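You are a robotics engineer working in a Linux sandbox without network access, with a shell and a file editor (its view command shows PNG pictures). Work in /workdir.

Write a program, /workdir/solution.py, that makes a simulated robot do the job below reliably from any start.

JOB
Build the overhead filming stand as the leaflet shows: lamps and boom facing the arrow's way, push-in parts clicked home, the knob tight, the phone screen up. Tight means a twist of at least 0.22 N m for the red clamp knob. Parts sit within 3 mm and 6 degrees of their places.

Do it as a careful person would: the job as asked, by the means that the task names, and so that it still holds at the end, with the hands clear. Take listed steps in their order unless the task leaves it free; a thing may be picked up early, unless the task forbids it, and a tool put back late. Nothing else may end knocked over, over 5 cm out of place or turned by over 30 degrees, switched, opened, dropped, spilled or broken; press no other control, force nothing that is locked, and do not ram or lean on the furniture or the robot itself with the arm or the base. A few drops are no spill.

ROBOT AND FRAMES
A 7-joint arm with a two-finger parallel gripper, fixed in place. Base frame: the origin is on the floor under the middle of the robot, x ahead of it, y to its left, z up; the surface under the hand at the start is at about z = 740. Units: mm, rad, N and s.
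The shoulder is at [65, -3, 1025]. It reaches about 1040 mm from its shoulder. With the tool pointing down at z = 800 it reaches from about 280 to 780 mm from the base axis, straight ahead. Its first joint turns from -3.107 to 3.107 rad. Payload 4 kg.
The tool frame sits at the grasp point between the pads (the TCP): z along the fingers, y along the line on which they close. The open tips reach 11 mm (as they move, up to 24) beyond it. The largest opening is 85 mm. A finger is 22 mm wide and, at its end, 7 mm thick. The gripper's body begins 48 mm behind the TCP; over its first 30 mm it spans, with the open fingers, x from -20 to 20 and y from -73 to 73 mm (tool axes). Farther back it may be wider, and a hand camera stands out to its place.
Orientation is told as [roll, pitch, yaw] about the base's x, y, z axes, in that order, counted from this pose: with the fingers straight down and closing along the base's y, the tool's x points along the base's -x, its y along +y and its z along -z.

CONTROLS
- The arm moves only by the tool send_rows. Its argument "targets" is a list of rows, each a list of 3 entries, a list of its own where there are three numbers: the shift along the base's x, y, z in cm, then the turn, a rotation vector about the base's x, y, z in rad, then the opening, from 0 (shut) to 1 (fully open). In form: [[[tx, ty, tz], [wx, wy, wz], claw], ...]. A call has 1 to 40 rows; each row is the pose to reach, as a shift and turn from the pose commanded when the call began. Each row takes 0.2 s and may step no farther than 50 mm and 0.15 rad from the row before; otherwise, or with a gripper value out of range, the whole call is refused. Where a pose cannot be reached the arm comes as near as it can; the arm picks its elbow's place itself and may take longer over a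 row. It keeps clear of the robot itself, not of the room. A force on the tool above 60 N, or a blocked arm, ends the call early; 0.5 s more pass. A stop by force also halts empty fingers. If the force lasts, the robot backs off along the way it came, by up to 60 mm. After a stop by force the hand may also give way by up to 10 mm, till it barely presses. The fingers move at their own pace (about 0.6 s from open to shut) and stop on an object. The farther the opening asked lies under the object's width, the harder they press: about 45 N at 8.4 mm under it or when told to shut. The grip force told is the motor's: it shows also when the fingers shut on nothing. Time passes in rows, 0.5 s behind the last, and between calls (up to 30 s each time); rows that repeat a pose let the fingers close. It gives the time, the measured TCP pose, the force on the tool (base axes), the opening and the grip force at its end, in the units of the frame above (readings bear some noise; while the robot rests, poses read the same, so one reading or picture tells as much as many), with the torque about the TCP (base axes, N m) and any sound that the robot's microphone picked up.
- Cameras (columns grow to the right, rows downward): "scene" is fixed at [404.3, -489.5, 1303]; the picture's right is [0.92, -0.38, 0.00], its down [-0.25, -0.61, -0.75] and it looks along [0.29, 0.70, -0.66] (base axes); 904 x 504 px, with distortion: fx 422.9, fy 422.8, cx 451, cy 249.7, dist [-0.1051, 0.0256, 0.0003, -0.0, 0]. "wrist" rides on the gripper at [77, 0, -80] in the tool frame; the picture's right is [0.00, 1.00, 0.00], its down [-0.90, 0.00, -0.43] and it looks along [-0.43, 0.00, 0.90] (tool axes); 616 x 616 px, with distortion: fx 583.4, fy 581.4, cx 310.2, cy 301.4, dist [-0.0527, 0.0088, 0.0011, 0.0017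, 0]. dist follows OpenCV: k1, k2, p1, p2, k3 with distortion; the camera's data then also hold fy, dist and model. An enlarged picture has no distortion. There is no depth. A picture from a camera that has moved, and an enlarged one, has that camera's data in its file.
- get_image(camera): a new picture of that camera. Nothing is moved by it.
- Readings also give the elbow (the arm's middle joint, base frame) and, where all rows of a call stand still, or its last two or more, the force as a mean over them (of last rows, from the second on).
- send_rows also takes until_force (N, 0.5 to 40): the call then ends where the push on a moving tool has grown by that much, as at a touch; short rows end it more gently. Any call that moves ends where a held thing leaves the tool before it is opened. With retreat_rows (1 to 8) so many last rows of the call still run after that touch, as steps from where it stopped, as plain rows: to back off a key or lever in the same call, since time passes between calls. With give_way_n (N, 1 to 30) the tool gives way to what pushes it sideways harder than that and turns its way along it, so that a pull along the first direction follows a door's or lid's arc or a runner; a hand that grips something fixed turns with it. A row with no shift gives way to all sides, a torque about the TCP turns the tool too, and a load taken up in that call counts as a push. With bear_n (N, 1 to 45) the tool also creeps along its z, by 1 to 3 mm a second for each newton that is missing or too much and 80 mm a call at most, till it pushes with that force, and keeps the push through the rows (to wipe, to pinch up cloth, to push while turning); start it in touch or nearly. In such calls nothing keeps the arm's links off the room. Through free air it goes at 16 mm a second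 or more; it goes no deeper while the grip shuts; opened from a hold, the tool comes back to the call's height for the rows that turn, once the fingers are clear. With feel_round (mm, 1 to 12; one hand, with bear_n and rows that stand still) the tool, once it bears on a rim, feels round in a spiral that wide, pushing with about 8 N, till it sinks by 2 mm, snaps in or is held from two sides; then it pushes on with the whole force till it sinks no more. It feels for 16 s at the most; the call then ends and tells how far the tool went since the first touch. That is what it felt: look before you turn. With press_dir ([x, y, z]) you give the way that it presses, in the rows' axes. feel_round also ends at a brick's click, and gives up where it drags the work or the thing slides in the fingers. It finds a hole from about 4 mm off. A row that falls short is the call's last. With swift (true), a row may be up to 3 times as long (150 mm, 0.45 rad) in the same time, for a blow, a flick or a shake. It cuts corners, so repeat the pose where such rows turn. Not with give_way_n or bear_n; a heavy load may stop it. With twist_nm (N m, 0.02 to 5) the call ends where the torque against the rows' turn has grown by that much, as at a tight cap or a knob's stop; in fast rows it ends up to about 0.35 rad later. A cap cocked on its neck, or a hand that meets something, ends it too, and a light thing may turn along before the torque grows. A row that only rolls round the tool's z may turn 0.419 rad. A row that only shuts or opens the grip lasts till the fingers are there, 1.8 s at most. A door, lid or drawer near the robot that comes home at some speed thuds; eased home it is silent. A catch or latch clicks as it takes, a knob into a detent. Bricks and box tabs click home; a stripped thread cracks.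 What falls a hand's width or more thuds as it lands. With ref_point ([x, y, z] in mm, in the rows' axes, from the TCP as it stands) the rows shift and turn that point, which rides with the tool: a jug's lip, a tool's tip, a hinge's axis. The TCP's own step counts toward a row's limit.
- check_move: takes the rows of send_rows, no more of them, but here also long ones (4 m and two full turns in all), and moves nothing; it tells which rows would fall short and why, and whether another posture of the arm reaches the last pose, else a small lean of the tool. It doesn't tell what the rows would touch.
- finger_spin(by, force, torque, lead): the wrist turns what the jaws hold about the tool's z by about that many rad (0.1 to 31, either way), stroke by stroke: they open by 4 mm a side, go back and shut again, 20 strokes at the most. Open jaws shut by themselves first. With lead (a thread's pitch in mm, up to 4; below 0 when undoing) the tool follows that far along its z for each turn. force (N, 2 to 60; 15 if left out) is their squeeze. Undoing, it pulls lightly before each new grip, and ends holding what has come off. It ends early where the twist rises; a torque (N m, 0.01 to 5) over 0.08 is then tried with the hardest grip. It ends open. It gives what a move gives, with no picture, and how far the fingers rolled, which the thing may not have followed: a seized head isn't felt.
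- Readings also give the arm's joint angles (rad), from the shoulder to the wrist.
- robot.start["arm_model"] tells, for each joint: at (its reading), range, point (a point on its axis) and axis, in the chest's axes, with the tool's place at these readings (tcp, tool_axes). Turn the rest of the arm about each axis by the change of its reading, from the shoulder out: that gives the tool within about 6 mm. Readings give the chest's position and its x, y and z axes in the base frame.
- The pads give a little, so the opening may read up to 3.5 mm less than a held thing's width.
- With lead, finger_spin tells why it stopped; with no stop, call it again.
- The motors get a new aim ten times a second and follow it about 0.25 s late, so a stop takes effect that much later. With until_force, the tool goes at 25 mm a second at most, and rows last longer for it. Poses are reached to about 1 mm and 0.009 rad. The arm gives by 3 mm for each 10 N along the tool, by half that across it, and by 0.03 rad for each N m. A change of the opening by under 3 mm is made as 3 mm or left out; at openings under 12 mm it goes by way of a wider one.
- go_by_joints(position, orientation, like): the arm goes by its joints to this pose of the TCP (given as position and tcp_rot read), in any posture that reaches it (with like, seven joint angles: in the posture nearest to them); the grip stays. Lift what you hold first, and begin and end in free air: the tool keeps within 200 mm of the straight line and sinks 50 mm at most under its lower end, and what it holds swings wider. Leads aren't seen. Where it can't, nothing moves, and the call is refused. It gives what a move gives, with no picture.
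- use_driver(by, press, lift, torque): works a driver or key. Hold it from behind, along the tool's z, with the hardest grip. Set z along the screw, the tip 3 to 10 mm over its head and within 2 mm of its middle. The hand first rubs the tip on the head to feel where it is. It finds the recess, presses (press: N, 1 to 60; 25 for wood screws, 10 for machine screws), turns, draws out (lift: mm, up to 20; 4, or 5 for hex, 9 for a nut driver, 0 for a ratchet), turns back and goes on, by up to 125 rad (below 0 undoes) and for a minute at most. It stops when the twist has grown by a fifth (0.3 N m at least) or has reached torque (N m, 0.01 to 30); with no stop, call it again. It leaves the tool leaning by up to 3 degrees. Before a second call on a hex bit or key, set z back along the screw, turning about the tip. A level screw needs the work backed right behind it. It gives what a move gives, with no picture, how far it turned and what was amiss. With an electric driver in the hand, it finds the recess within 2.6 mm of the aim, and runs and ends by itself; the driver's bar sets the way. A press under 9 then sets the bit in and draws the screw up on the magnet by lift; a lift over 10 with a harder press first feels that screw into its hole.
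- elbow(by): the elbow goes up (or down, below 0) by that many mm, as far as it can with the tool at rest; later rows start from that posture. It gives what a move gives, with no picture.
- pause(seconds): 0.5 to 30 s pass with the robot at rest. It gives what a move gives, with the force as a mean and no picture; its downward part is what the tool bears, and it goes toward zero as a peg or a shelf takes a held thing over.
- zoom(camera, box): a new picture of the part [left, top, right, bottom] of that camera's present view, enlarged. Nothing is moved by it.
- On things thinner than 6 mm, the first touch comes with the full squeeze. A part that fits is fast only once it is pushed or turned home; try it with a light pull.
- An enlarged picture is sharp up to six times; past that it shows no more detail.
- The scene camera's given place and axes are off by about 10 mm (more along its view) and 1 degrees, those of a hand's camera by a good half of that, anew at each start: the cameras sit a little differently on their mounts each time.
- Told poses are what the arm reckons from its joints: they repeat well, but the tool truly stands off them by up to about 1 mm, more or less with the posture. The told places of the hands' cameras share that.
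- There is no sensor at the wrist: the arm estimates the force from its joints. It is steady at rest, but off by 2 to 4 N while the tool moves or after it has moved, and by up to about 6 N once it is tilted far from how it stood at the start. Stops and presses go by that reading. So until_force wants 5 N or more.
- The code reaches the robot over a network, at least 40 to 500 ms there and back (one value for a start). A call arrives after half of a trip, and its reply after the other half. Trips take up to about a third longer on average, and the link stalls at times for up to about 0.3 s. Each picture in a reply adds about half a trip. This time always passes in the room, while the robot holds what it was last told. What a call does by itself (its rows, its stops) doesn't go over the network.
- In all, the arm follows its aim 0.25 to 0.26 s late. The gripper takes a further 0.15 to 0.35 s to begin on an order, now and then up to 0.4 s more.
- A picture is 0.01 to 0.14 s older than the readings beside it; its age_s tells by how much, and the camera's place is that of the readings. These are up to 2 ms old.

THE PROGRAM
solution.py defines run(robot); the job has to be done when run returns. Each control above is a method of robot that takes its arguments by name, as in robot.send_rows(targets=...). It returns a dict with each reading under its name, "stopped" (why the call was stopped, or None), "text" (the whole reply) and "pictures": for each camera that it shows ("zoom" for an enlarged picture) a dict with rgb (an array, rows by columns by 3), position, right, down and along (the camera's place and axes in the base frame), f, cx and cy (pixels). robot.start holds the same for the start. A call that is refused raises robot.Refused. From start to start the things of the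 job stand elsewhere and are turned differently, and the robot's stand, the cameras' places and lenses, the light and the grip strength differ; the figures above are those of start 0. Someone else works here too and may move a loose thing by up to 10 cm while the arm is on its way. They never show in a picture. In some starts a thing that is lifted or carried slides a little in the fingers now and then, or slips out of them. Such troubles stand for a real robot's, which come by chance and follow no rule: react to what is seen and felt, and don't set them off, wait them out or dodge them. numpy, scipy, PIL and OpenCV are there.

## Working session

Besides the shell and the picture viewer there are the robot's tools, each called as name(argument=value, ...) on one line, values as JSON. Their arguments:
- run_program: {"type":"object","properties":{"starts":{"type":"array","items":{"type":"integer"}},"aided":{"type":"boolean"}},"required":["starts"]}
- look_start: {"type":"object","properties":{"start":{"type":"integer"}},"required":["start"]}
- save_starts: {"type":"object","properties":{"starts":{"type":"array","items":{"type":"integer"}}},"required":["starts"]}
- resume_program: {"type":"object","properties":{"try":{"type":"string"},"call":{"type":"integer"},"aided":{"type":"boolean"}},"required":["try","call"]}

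Start 0 reads:
t: 0.0
position: [273.5, 369.4, 1025.5]
tcp_rot: [0.0, 0.0, 0.0]
wrist_force: [0.0, 0.0, 0.0]
ft_torque: [0.0, 0.0, 0.0]
finger_gap: 85.3
grip_force: 0.0
joint angles: [1.047, 0.304, 0.005, 1.56, -0.002, 1.276, 2.1]
elbow: [128.0, 106.0, 1426.1]
chest position: [-0.1, -0.0, 1024.9]
chest axes: [[1.0, 0.0, 0.0], [0.0, 1.0, 0.0], [0.0, 0.0, 1.0]]
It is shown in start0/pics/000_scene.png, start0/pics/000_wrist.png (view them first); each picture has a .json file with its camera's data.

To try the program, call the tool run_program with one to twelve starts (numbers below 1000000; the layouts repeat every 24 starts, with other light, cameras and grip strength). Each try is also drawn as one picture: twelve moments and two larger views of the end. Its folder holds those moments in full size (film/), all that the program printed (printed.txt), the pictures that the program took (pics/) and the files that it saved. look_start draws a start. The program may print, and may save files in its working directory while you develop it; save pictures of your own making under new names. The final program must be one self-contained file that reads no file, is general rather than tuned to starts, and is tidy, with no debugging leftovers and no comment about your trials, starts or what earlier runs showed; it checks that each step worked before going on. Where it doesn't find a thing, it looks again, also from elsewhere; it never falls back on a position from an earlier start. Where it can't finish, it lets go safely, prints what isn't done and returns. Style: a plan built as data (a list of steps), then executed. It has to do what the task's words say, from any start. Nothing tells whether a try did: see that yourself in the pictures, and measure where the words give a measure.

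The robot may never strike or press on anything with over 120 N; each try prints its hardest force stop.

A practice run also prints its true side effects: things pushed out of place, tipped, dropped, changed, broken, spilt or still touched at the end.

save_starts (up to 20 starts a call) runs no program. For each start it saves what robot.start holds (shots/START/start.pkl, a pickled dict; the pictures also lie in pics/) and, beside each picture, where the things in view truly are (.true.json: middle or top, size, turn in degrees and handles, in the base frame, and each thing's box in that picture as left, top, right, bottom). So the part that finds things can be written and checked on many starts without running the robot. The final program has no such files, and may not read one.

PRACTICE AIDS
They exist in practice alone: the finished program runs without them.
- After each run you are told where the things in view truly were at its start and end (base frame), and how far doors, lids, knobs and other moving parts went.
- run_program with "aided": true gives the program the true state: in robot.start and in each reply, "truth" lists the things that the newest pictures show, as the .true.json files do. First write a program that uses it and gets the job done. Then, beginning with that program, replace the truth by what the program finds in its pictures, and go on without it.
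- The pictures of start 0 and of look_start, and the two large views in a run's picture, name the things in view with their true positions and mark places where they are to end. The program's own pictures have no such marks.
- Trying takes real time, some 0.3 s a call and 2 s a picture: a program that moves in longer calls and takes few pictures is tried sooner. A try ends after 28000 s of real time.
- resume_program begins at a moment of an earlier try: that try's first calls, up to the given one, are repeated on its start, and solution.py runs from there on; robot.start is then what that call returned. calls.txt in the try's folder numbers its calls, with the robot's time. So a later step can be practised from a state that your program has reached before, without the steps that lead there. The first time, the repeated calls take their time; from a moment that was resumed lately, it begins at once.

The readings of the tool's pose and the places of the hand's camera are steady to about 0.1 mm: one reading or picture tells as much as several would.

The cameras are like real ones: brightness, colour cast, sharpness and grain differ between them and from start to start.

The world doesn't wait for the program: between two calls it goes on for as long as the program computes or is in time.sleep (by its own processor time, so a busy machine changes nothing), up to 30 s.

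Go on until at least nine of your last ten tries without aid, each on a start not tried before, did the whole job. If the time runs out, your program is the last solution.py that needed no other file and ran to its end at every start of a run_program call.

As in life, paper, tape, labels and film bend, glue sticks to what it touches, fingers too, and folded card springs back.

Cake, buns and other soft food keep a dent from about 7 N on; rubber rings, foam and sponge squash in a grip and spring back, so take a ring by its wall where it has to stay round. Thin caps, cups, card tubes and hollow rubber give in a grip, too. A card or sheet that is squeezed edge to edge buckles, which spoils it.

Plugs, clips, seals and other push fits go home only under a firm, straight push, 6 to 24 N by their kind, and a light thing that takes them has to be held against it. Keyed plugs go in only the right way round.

```bash
cd /workdir; ls -laR . | head -50; cat start0/pics/*.json; nproc; free -g; python3 -c "import numpy, scipy, cv2, PIL; print(numpy.__version__, scipy.__version__, cv2.__version__, PIL.__version__)"
```

```text
.:
total 16
drwxr-xr-x  4 agent agent 4096 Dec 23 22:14 .
drwxr-xr-x 22 root  root  4096 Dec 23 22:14 ..
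drwxr-xr-x  2 agent agent 4096 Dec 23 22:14 pics
drwxr-xr-x  3 agent agent 4096 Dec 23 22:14 start0

./pics:
total 8
drwxr-xr-x 2 agent agent 4096 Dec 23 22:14 .
drwxr-xr-x 4 agent agent 4096 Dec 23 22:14 ..

./start0:
total 12
drwxr-xr-x 3 agent agent 4096 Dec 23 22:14 .
drwxr-xr-x 4 agent agent 4096 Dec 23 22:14 ..
drwxr-xr-x 2 agent agent 4096 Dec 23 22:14 pics

./start0/pics:
total 1008
drwxr-xr-x 2 agent agent   4096 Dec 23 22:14 .
drwxr-xr-x 3 agent agent   4096 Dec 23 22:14 ..
-rw-r--r-- 1 agent agent    273 Jan  1  1970 000_scene.json
-rw-r--r-- 1 agent agent 648587 Jan  1  1970 000_scene.png
-rw-r--r-- 1 agent agent    269 Jan  1  1970 000_wrist.json
-rw-r--r-- 1 agent agent 362491 Jan  1  1970 000_wrist.png
{"position": [404.3, -489.5, 1303.0], "right": [0.9244, -0.3815, 0.0], "down": [-0.2503, -0.6066, -0.7546], "along": [0.2879, 0.6975, -0.6562], "f": 422.9, "cx": 451.0, "cy": 249.7, "fy": 422.8, "dist": [-0.1051, 0.0256, 0.0003, -0.0, 0], "model": "radial", "age_s": 0.098}{"position": [196.7, 368.7, 1106.8], "right": [-0.0015, 1.0, 0.0011], "down": [0.9026, 0.0009, 0.4304], "along": [0.4304, 0.0016, -0.9026], "f": 583.4, "cx": 310.2, "cy": 301.4, "fy": 581.4, "dist": [-0.0527, 0.0088, 0.0011, 0.0017, 0], "model": "radial", "age_s": 0.1}2
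               total        used        free      shared  buff/cache   available
Mem:               3           0           3           0           0           3
Swap:              0           0           0
2.3.5 1.16.1 4.12.0 12.3.0
```

View /workdir/start0/pics/000_scene.png

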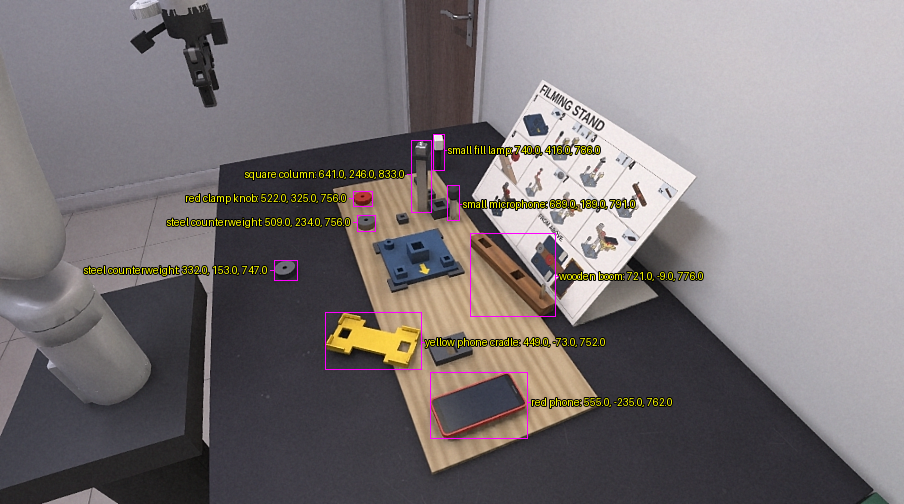

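View /workdir/start0/pics/000_wrist.png

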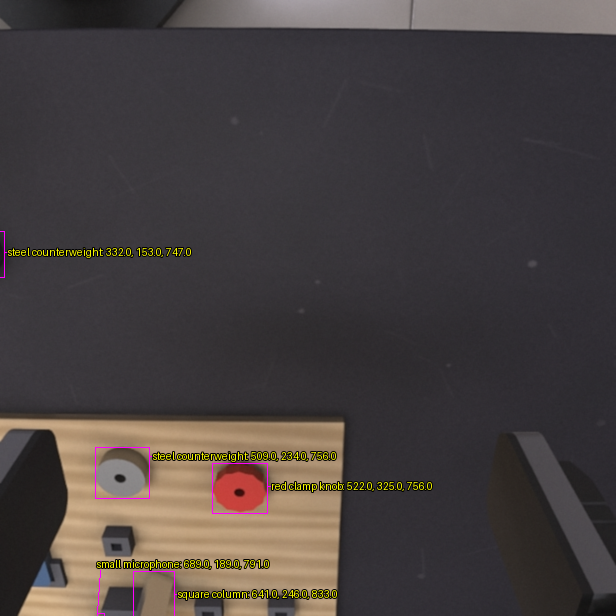

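save_starts(starts=[0,1,2,3,4,5,6,7,8,9,10,11])

```text
shots/0: start.pkl, pics/000_scene.true.json, pics/000_wrist.true.json
shots/1: start.pkl, pics/000_scene.true.json, pics/000_wrist.true.json
shots/2: start.pkl, pics/000_scene.true.json, pics/000_wrist.true.json
shots/3: start.pkl, pics/000_scene.true.json, pics/000_wrist.true.json
shots/4: start.pkl, pics/000_scene.true.json, pics/000_wrist.true.json
shots/5: start.pkl, pics/000_scene.true.json, pics/000_wrist.true.json
shots/6: start.pkl, pics/000_scene.true.json, pics/000_wrist.true.json
shots/7: start.pkl, pics/000_scene.true.json, pics/000_wrist.true.json
shots/8: start.pkl, pics/000_scene.true.json, pics/000_wrist.true.json
shots/9: start.pkl, pics/000_scene.true.json, pics/000_wrist.true.json
shots/10: start.pkl, pics/000_scene.true.json, pics/000_wrist.true.json
shots/11: start.pkl, pics/000_scene.true.json, pics/000_wrist.true.json
```

look_start(start=1)

```text
t: 0.0
position: [509.5, -188.5, 1037.0]
tcp_rot: [0.0, 0.0, -0.001]
wrist_force: [0.0, 0.0, 0.0]
ft_torque: [0.0, 0.0, 0.0]
finger_gap: 85.2
grip_force: 0.2
joint angles: [-0.023, 0.475, 0.618, 1.339, -0.271, 1.414, -2.512]
elbow: [255.0, -11.0, 1396.9]
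chest position: [-0.0, 0.0, 1024.8]
chest axes: [[1.0, 0.0, 0.0], [0.0, 1.0, 0.0], [0.0, 0.0, 1.0]]
pictures: runs/002_start1/pics/000_scene.png, runs/002_start1/pics/000_wrist.png
```

```bash
cd /workdir; cat shots/0/pics/000_scene.true.json; echo; cat shots/0/pics/000_wrist.true.json; echo; python3 -c "
import pickle
s=pickle.load(open('shots/0/start.pkl','rb'))
for k,v in s.items():
    if k=='pictures':
        for c,p in v.items():
            print(c,{a:(b if a!='rgb' else b.shape) for a,b in p.items()})
    else: print(k,':',v)
"; ls -R shots/0 runs
```

```text
{"time_s": 0.0, "things": [{"name": "steel counterweight", "centre": [332.0, 153.0, 747.0], "size": [38.0, 36.0, 14.0], "yaw": -160.0, "tilt": 0, "foot_top_z": [740.0, 754.0], "box": [274, 260, 297, 280]}, {"name": "steel counterweight", "centre": [509.0, 234.0, 756.0], "size": [38.0, 36.0, 14.0], "yaw": -91.0, "tilt": 0, "foot_top_z": [749.0, 763.0], "box": [357, 215, 375, 231]}, {"name": "wooden boom", "centre": [721.0, -9.0, 776.0], "size": [222.0, 32.0, 54.0], "yaw": 99.0, "tilt": 0, "foot_top_z": [749.0, 803.0], "box": [470, 233, 555, 316]}, {"name": "red phone", "centre": [555.0, -235.0, 762.0], "size": [58.0, 124.0, 8.0], "yaw": -90.0, "tilt": 0, "foot_top_z": [758.0, 766.0], "box": [430, 372, 527, 438]}, {"name": "small fill lamp", "centre": [740.0, 416.0, 786.0], "size": [22.0, 36.0, 92.0], "yaw": -15.0, "tilt": 0, "foot_top_z": [740.0, 832.0], "box": [433, 134, 444, 170]}, {"name": "small microphone", "centre": [689.0, 189.0, 791.0], "size": [24.0, 24.0, 84.0], "yaw": -54.0, "tilt": 0, "foot_top_z": [749.0, 833.0], "box": [447, 185, 459, 220]}, {"name": "square column", "centre": [641.0, 246.0, 833.0], "size": [34.0, 34.0, 168.0], "yaw": 60.0, "tilt": 0, "foot_top_z": [749.0, 916.0], "box": [411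, 140, 431, 212]}, {"name": "red clamp knob", "centre": [522.0, 325.0, 756.0], "size": [42.0, 42.0, 14.0], "yaw": -1.0, "tilt": 0, "foot_top_z": [749.0, 763.0], "box": [353, 191, 372, 206]}, {"name": "yellow phone cradle", "centre": [449.0, -73.0, 752.0], "size": [67.0, 133.0, 24.0], "yaw": 54.0, "tilt": 0, "foot_top_z": [740.0, 764.0], "box": [325, 312, 421, 369]}]}
{"time_s": 0.0, "things": [{"name": "steel counterweight", "centre": [332.0, 153.0, 747.0], "size": [38.0, 36.0, 14.0], "yaw": -160.0, "tilt": 0, "foot_top_z": [740.0, 754.0], "box": [-11, 231, 4, 277]}, {"name": "steel counterweight", "centre": [509.0, 234.0, 756.0], "size": [38.0, 36.0, 14.0], "yaw": -91.0, "tilt": 0, "foot_top_z": [749.0, 763.0], "box": [95, 447, 149, 498]}, {"name": "wooden boom", "centre": [721.0, -9.0, 776.0], "size": [222.0, 32.0, 54.0], "yaw": 99.0, "tilt": 0, "foot_top_z": [749.0, 803.0]}, {"name": "red phone", "centre": [555.0, -235.0, 762.0], "size": [58.0, 124.0, 8.0], "yaw": -90.0, "tilt": 0, "foot_top_z": [758.0, 766.0]}, {"name": "small fill lamp", "centre": [740.0, 416.0, 786.0], "size": [22.0, 36.0, 92.0], "yaw": -15.0, "tilt": 0, "foot_top_z": [740.0, 832.0]}, {"name": "small microphone", "centre": [689.0, 189.0, 791.0], "size": [24.0, 24.0, 84.0], "yaw": -54.0, "tilt": 0, "foot_top_z": [749.0, 833.0], "box": [97, 613, 104, 621]}, {"name": "square column", "centre": [641.0, 246.0, 833.0], "size": [34.0, 34.0, 168.0], "yaw": 60.0, "tilt": 0, "foot_top_z": [749.0, 916.0], "box": [133, 571, 174, 622]}, {"name": "red clamp knob", "centre": [522.0, 325.0, 756.0], "size": [42.0, 42.0, 14.0], "yaw": -1.0, "tilt": 0, "foot_top_z": [749.0, 763.0], "box": [212, 463, 267, 513]}, {"name": "yellow phone cradle", "centre": [449.0, -73.0, 752.0], "size": [67.0, 133.0, 24.0], "yaw": 54.0,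 "tilt": 0, "foot_top_z": [740.0, 764.0]}]}
stopped : None
text : t: 0.0
position: [273.5, 369.4, 1025.5]
tcp_rot: [0.0, 0.0, 0.0]
wrist_force: [0.0, 0.0, 0.0]
ft_torque: [0.0, 0.0, 0.0]
finger_gap: 85.3
grip_force: 0.0
joint angles: [1.047, 0.304, 0.005, 1.56, -0.002, 1.276, 2.1]
elbow: [128.0, 106.0, 1426.1]
chest position: [-0.1, -0.0, 1024.9]
chest axes: [[1.0, 0.0, 0.0], [0.0, 1.0, 0.0], [0.0, 0.0, 1.0]]
t : 0.0
position : [273.5, 369.4, 1025.5]
tcp_rot : [0.0, 0.0, 0.0]
wrist_force : [0.0, 0.0, 0.0]
ft_torque : [0.0, 0.0, 0.0]
finger_gap : 85.3
grip_force : 0.0
joint angles : [1.047, 0.304, 0.005, 1.56, -0.002, 1.276, 2.1]
elbow : [128.0, 106.0, 1426.1]
chest position : [-0.1, -0.0, 1024.9]
chest axes : [[1.0, 0.0, 0.0], [0.0, 1.0, 0.0], [0.0, 0.0, 1.0]]
scene {'position': array([ 404.3, -489.5, 1303. ]), 'right': array([ 0.9244, -0.3815,  0.    ]), 'down': array([-0.2503, -0.6066, -0.7546]), 'along': array([ 0.2879,  0.6975, -0.6562]), 'f': 422.9, 'cx': 451.0, 'cy': 249.7, 'fy': 422.8, 'dist': array([-0.1051,  0.0256,  0.0003, -0.    ,  0.    ]), 'model': 'radial', 'age_s': 0.098, 'rgb': (504, 904, 3)}
wrist {'position': array([ 196.7,  368.7, 1106.8]), 'right': array([-0.0015,  1.    ,  0.0011]), 'down': array([9.026e-01, 9.000e-04, 4.304e-01]), 'along': array([ 0.4304,  0.0016, -0.9026]), 'f': 583.4, 'cx': 310.2, 'cy': 301.4, 'fy': 581.4, 'dist': array([-0.0527,  0.0088,  0.0011,  0.0017,  0.    ]), 'model': 'radial', 'age_s': 0.1, 'rgb': (616, 616, 3)}
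arm_model : {'at': [1.0472, 0.30386, 0.00524, 1.5612, -0.00192, 1.27671, 2.09963], 'range': [[-3.05433, 3.05433], [-2.19911, 2.19911], [-3.05433, 3.05433], [0.03491, 2.53073], [-3.05433, 3.05433], [-2.04204, 2.04204], [-3.05433, 3.05433]], 'point': [[60.0, 0.0, -128.4], [64.7, -2.7, 0.0], [101.6, 48.6, 200.7], [127.6, 106.3, 401.5], [222.8, 281.7, 341.0], [273.8, 369.3, 310.3], [273.6, 369.5, 142.9]], 'axis': [[0.0, 0.0, 1.0], [-0.866, 0.5001, 0.0], [-0.1496, -0.259, -0.9542], [-0.8635, 0.5044, -0.0016], [-0.4831, -0.8262, 0.2899], [-0.8632, 0.5049, 0.0003], [0.0003, -0.0001, 1.0]], 'slides': [False, False, False, False, False, False, False], 'tcp': [273.6, 369.5, 0.8], 'tool_axes': [[-1.0, 0.0004, 0.0003], [0.0004, 1.0, 0.0001], [-0.0003, 0.0001, -1.0]]}
runs:
002_start1

runs/002_start1:
pics

runs/002_start1/pics:
000_scene.json
000_scene.png
000_wrist.json
000_wrist.png

shots/0:
pics
start.pkl

shots/0/pics:
000_scene.json
000_scene.png
000_scene.true.json
000_wrist.json
000_wrist.png
000_wrist.true.json
```

View /workdir/runs/002_start1/pics/000_scene.png

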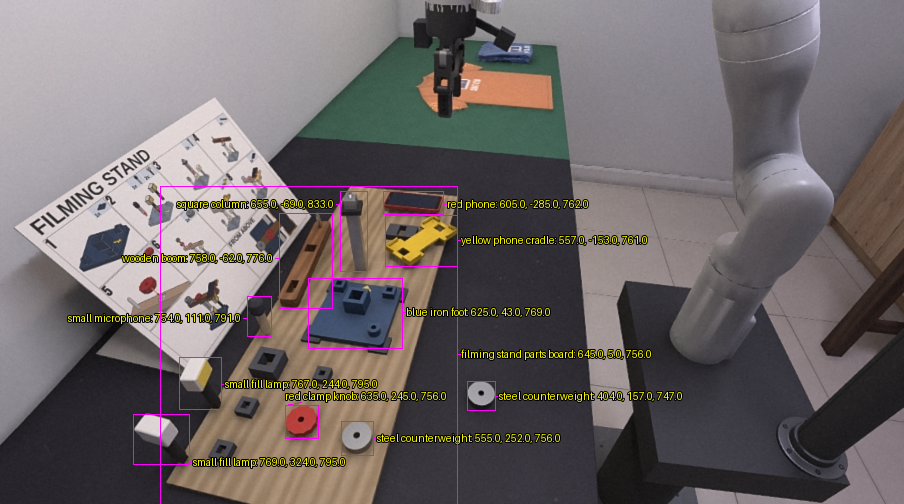

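View /workdir/runs/002_start1/pics/000_wrist.png

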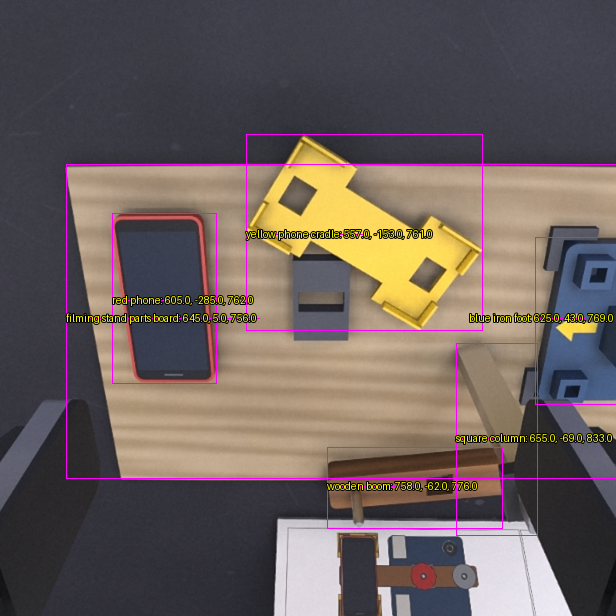

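```bash
cd /workdir; mkdir -p dev; cat > dev/mont.py <<'E'
import sys
from PIL import Image
def mont(files,out,cols,w=None):
    ims=[Image.open(f).convert('RGB') for f in files]
    if w: ims=[i.resize((w,int(i.height*w/i.width)),Image.LANCZOS) for i in ims]
    W=max(i.width for i in ims);H=max(i.height for i in ims)
    rows=(len(ims)+cols-1)//cols
    M=Image.new('RGB',(W*cols,H*rows))
    for k,i in enumerate(ims): M.paste(i,((k%cols)*W,(k//cols)*H))
    M.save(out)
if __name__=='__main__':
    out=sys.argv[1];cols=int(sys.argv[2]);w=int(sys.argv[3])
    mont(sys.argv[4:],out,cols,w or None)
E
python3 dev/mont.py dev/m1.png 2 0 shots/{2,3,4,5,6,7}/pics/000_scene.png
cat > solution.py <<'E'
import numpy as np
def run(robot):
    r=robot.zoom(camera='scene',box=[470,70,710,330]); print(r['text'], r['pictures']['zoom']['rgb'].shape)
    r=robot.zoom(camera='scene',box=[470,70,620,220]); 
    r=robot.zoom(camera='scene',box=[560,120,710,270]); 
    r=robot.zoom(camera='scene',box=[480,180,630,330]); 
    r=robot.zoom(camera='scene',box=[340,130,490,300]); 
    print({k:v for k,v in r['pictures']['zoom'].items() if k!='rgb'})
E
```

```text
(no output)
```

View /workdir/dev/m1.png

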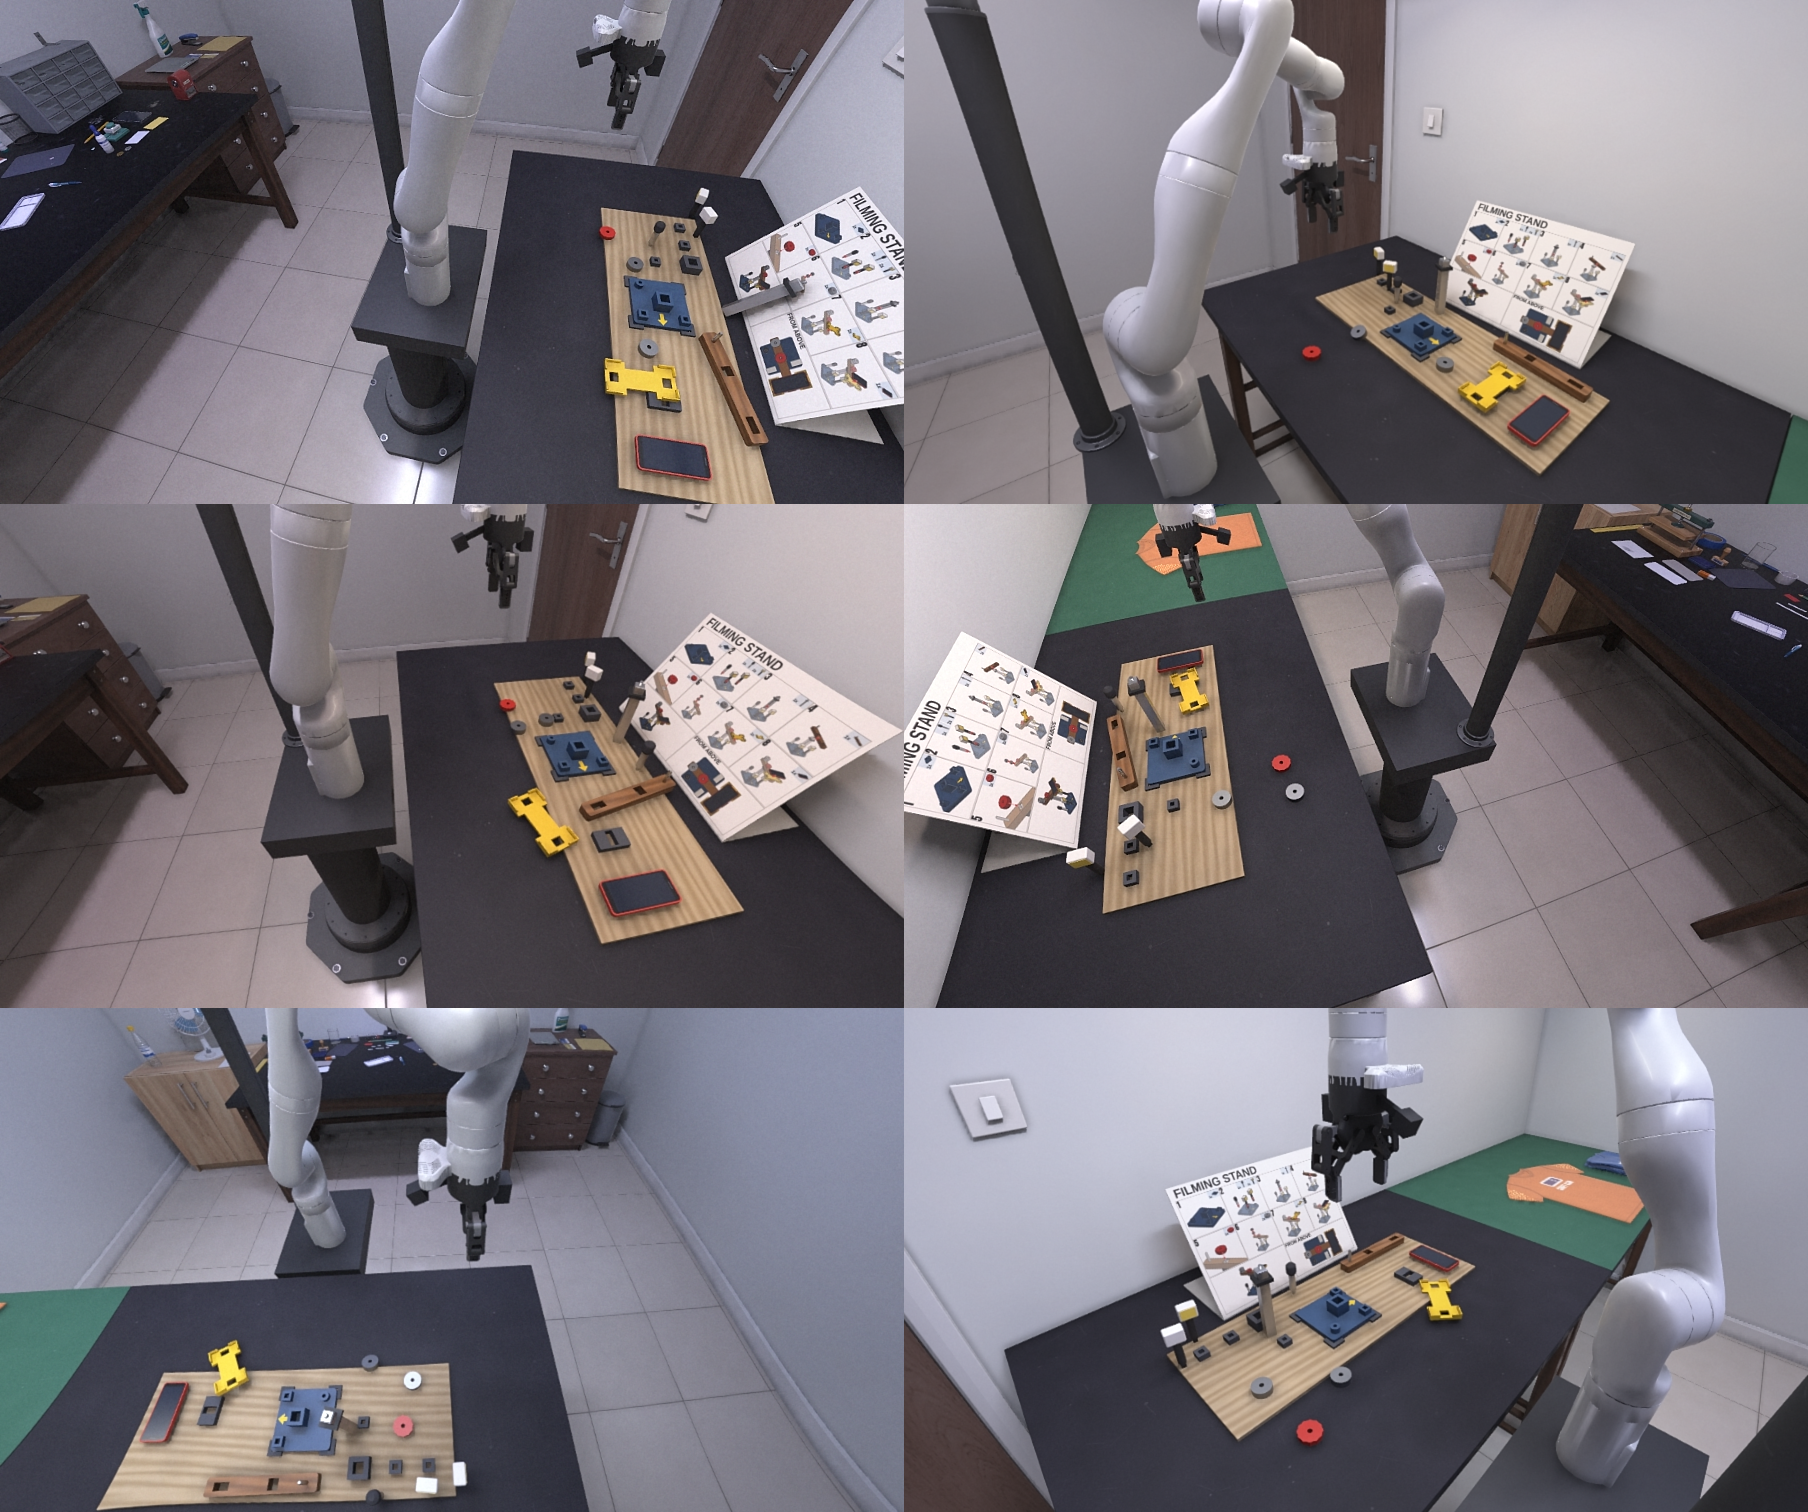

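run_program(starts=[0], aided=true)

```text
start 0: the program ran to its end; ended at 1 s after 5 calls; force stops 0; side effects: none; picture: runs/003_start0/film.png
truly, at the start (base frame, mm): steel counterweight middle [332.0, 153.0, 747.0], turned -160.0 degrees; steel counterweight middle [509.0, 234.0, 756.0], turned -91.0 degrees; wooden boom middle [721.0, -9.0, 776.0], turned 99.0 degrees; red phone middle [555.0, -235.0, 762.0], turned -90.0 degrees; small fill lamp middle [740.0, 416.0, 786.0], turned -15.0 degrees; small microphone middle [689.0, 189.0, 791.0], turned -54.0 degrees; square column middle [641.0, 246.0, 833.0], turned 60.0 degrees; red clamp knob middle [522.0, 325.0, 756.0], turned -1.0 degrees; yellow phone cradle middle [449.0, -73.0, 752.0], turned 54.0 degrees
truly, at the end (base frame, mm): steel counterweight middle [332.0, 153.0, 747.0], turned -160.0 degrees; steel counterweight middle [509.0, 234.0, 756.0], turned -91.0 degrees; wooden boom middle [721.0, -9.0, 776.0], turned 99.0 degrees; red phone middle [555.0, -235.0, 762.0], turned -90.0 degrees; small fill lamp middle [740.0, 416.0, 786.0], turned -15.0 degrees; small microphone middle [689.0, 189.0, 791.0], turned -54.0 degrees; square column middle [641.0, 246.0, 833.0], turned 60.0 degrees; red clamp knob middle [522.0, 325.0, 756.0], turned -1.0 degrees; yellow phone cradle middle [449.0, -73.0, 752.0], turned 54.0 degrees
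1.85 times; it has an f, cx and cy of its own (506, 904, 3)
{'position': array([ 404.3, -489.5, 1303. ]), 'right': array([ 0.9244, -0.3815,  0.    ]), 'down': array([-0.2503, -0.6066, -0.7546]), 'along': array([ 0.2879,  0.6975, -0.6562]), 'f': 1242.6, 'cx': 559.8, 'cy': 357.3, 'age_s': 0.09}
```

```bash
cd /workdir; ls -R runs/003_start0; cat runs/003_start0/printed.txt runs/003_start0/calls.txt
```

```text
runs/003_start0:
calls.txt
film
film.png
pics
printed.txt
solution.py

runs/003_start0/film:
00_0s.png
01_0s.png
02_0s.png
03_0s.png
04_0s.png
05_0s.png
06_1s.png
07_1s.png
08_1s.png
09_1s.png
10_1s.png
11_1s.png

runs/003_start0/pics:
000_scene.json
000_scene.png
000_wrist.json
000_wrist.png
001_zoom.json
001_zoom.png
002_zoom.json
002_zoom.png
003_zoom.json
003_zoom.png
004_zoom.json
004_zoom.png
005_zoom.json
005_zoom.png
1.85 times; it has an f, cx and cy of its own (506, 904, 3)
{'position': array([ 404.3, -489.5, 1303. ]), 'right': array([ 0.9244, -0.3815,  0.    ]), 'down': array([-0.2503, -0.6066, -0.7546]), 'along': array([ 0.2879,  0.6975, -0.6562]), 'f': 1242.6, 'cx': 559.8, 'cy': 357.3, 'age_s': 0.09}
1 0.1 s zoom
2 0.4 s zoom
3 0.7 s zoom
4 1.0 s zoom
5 1.3 s zoom
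```

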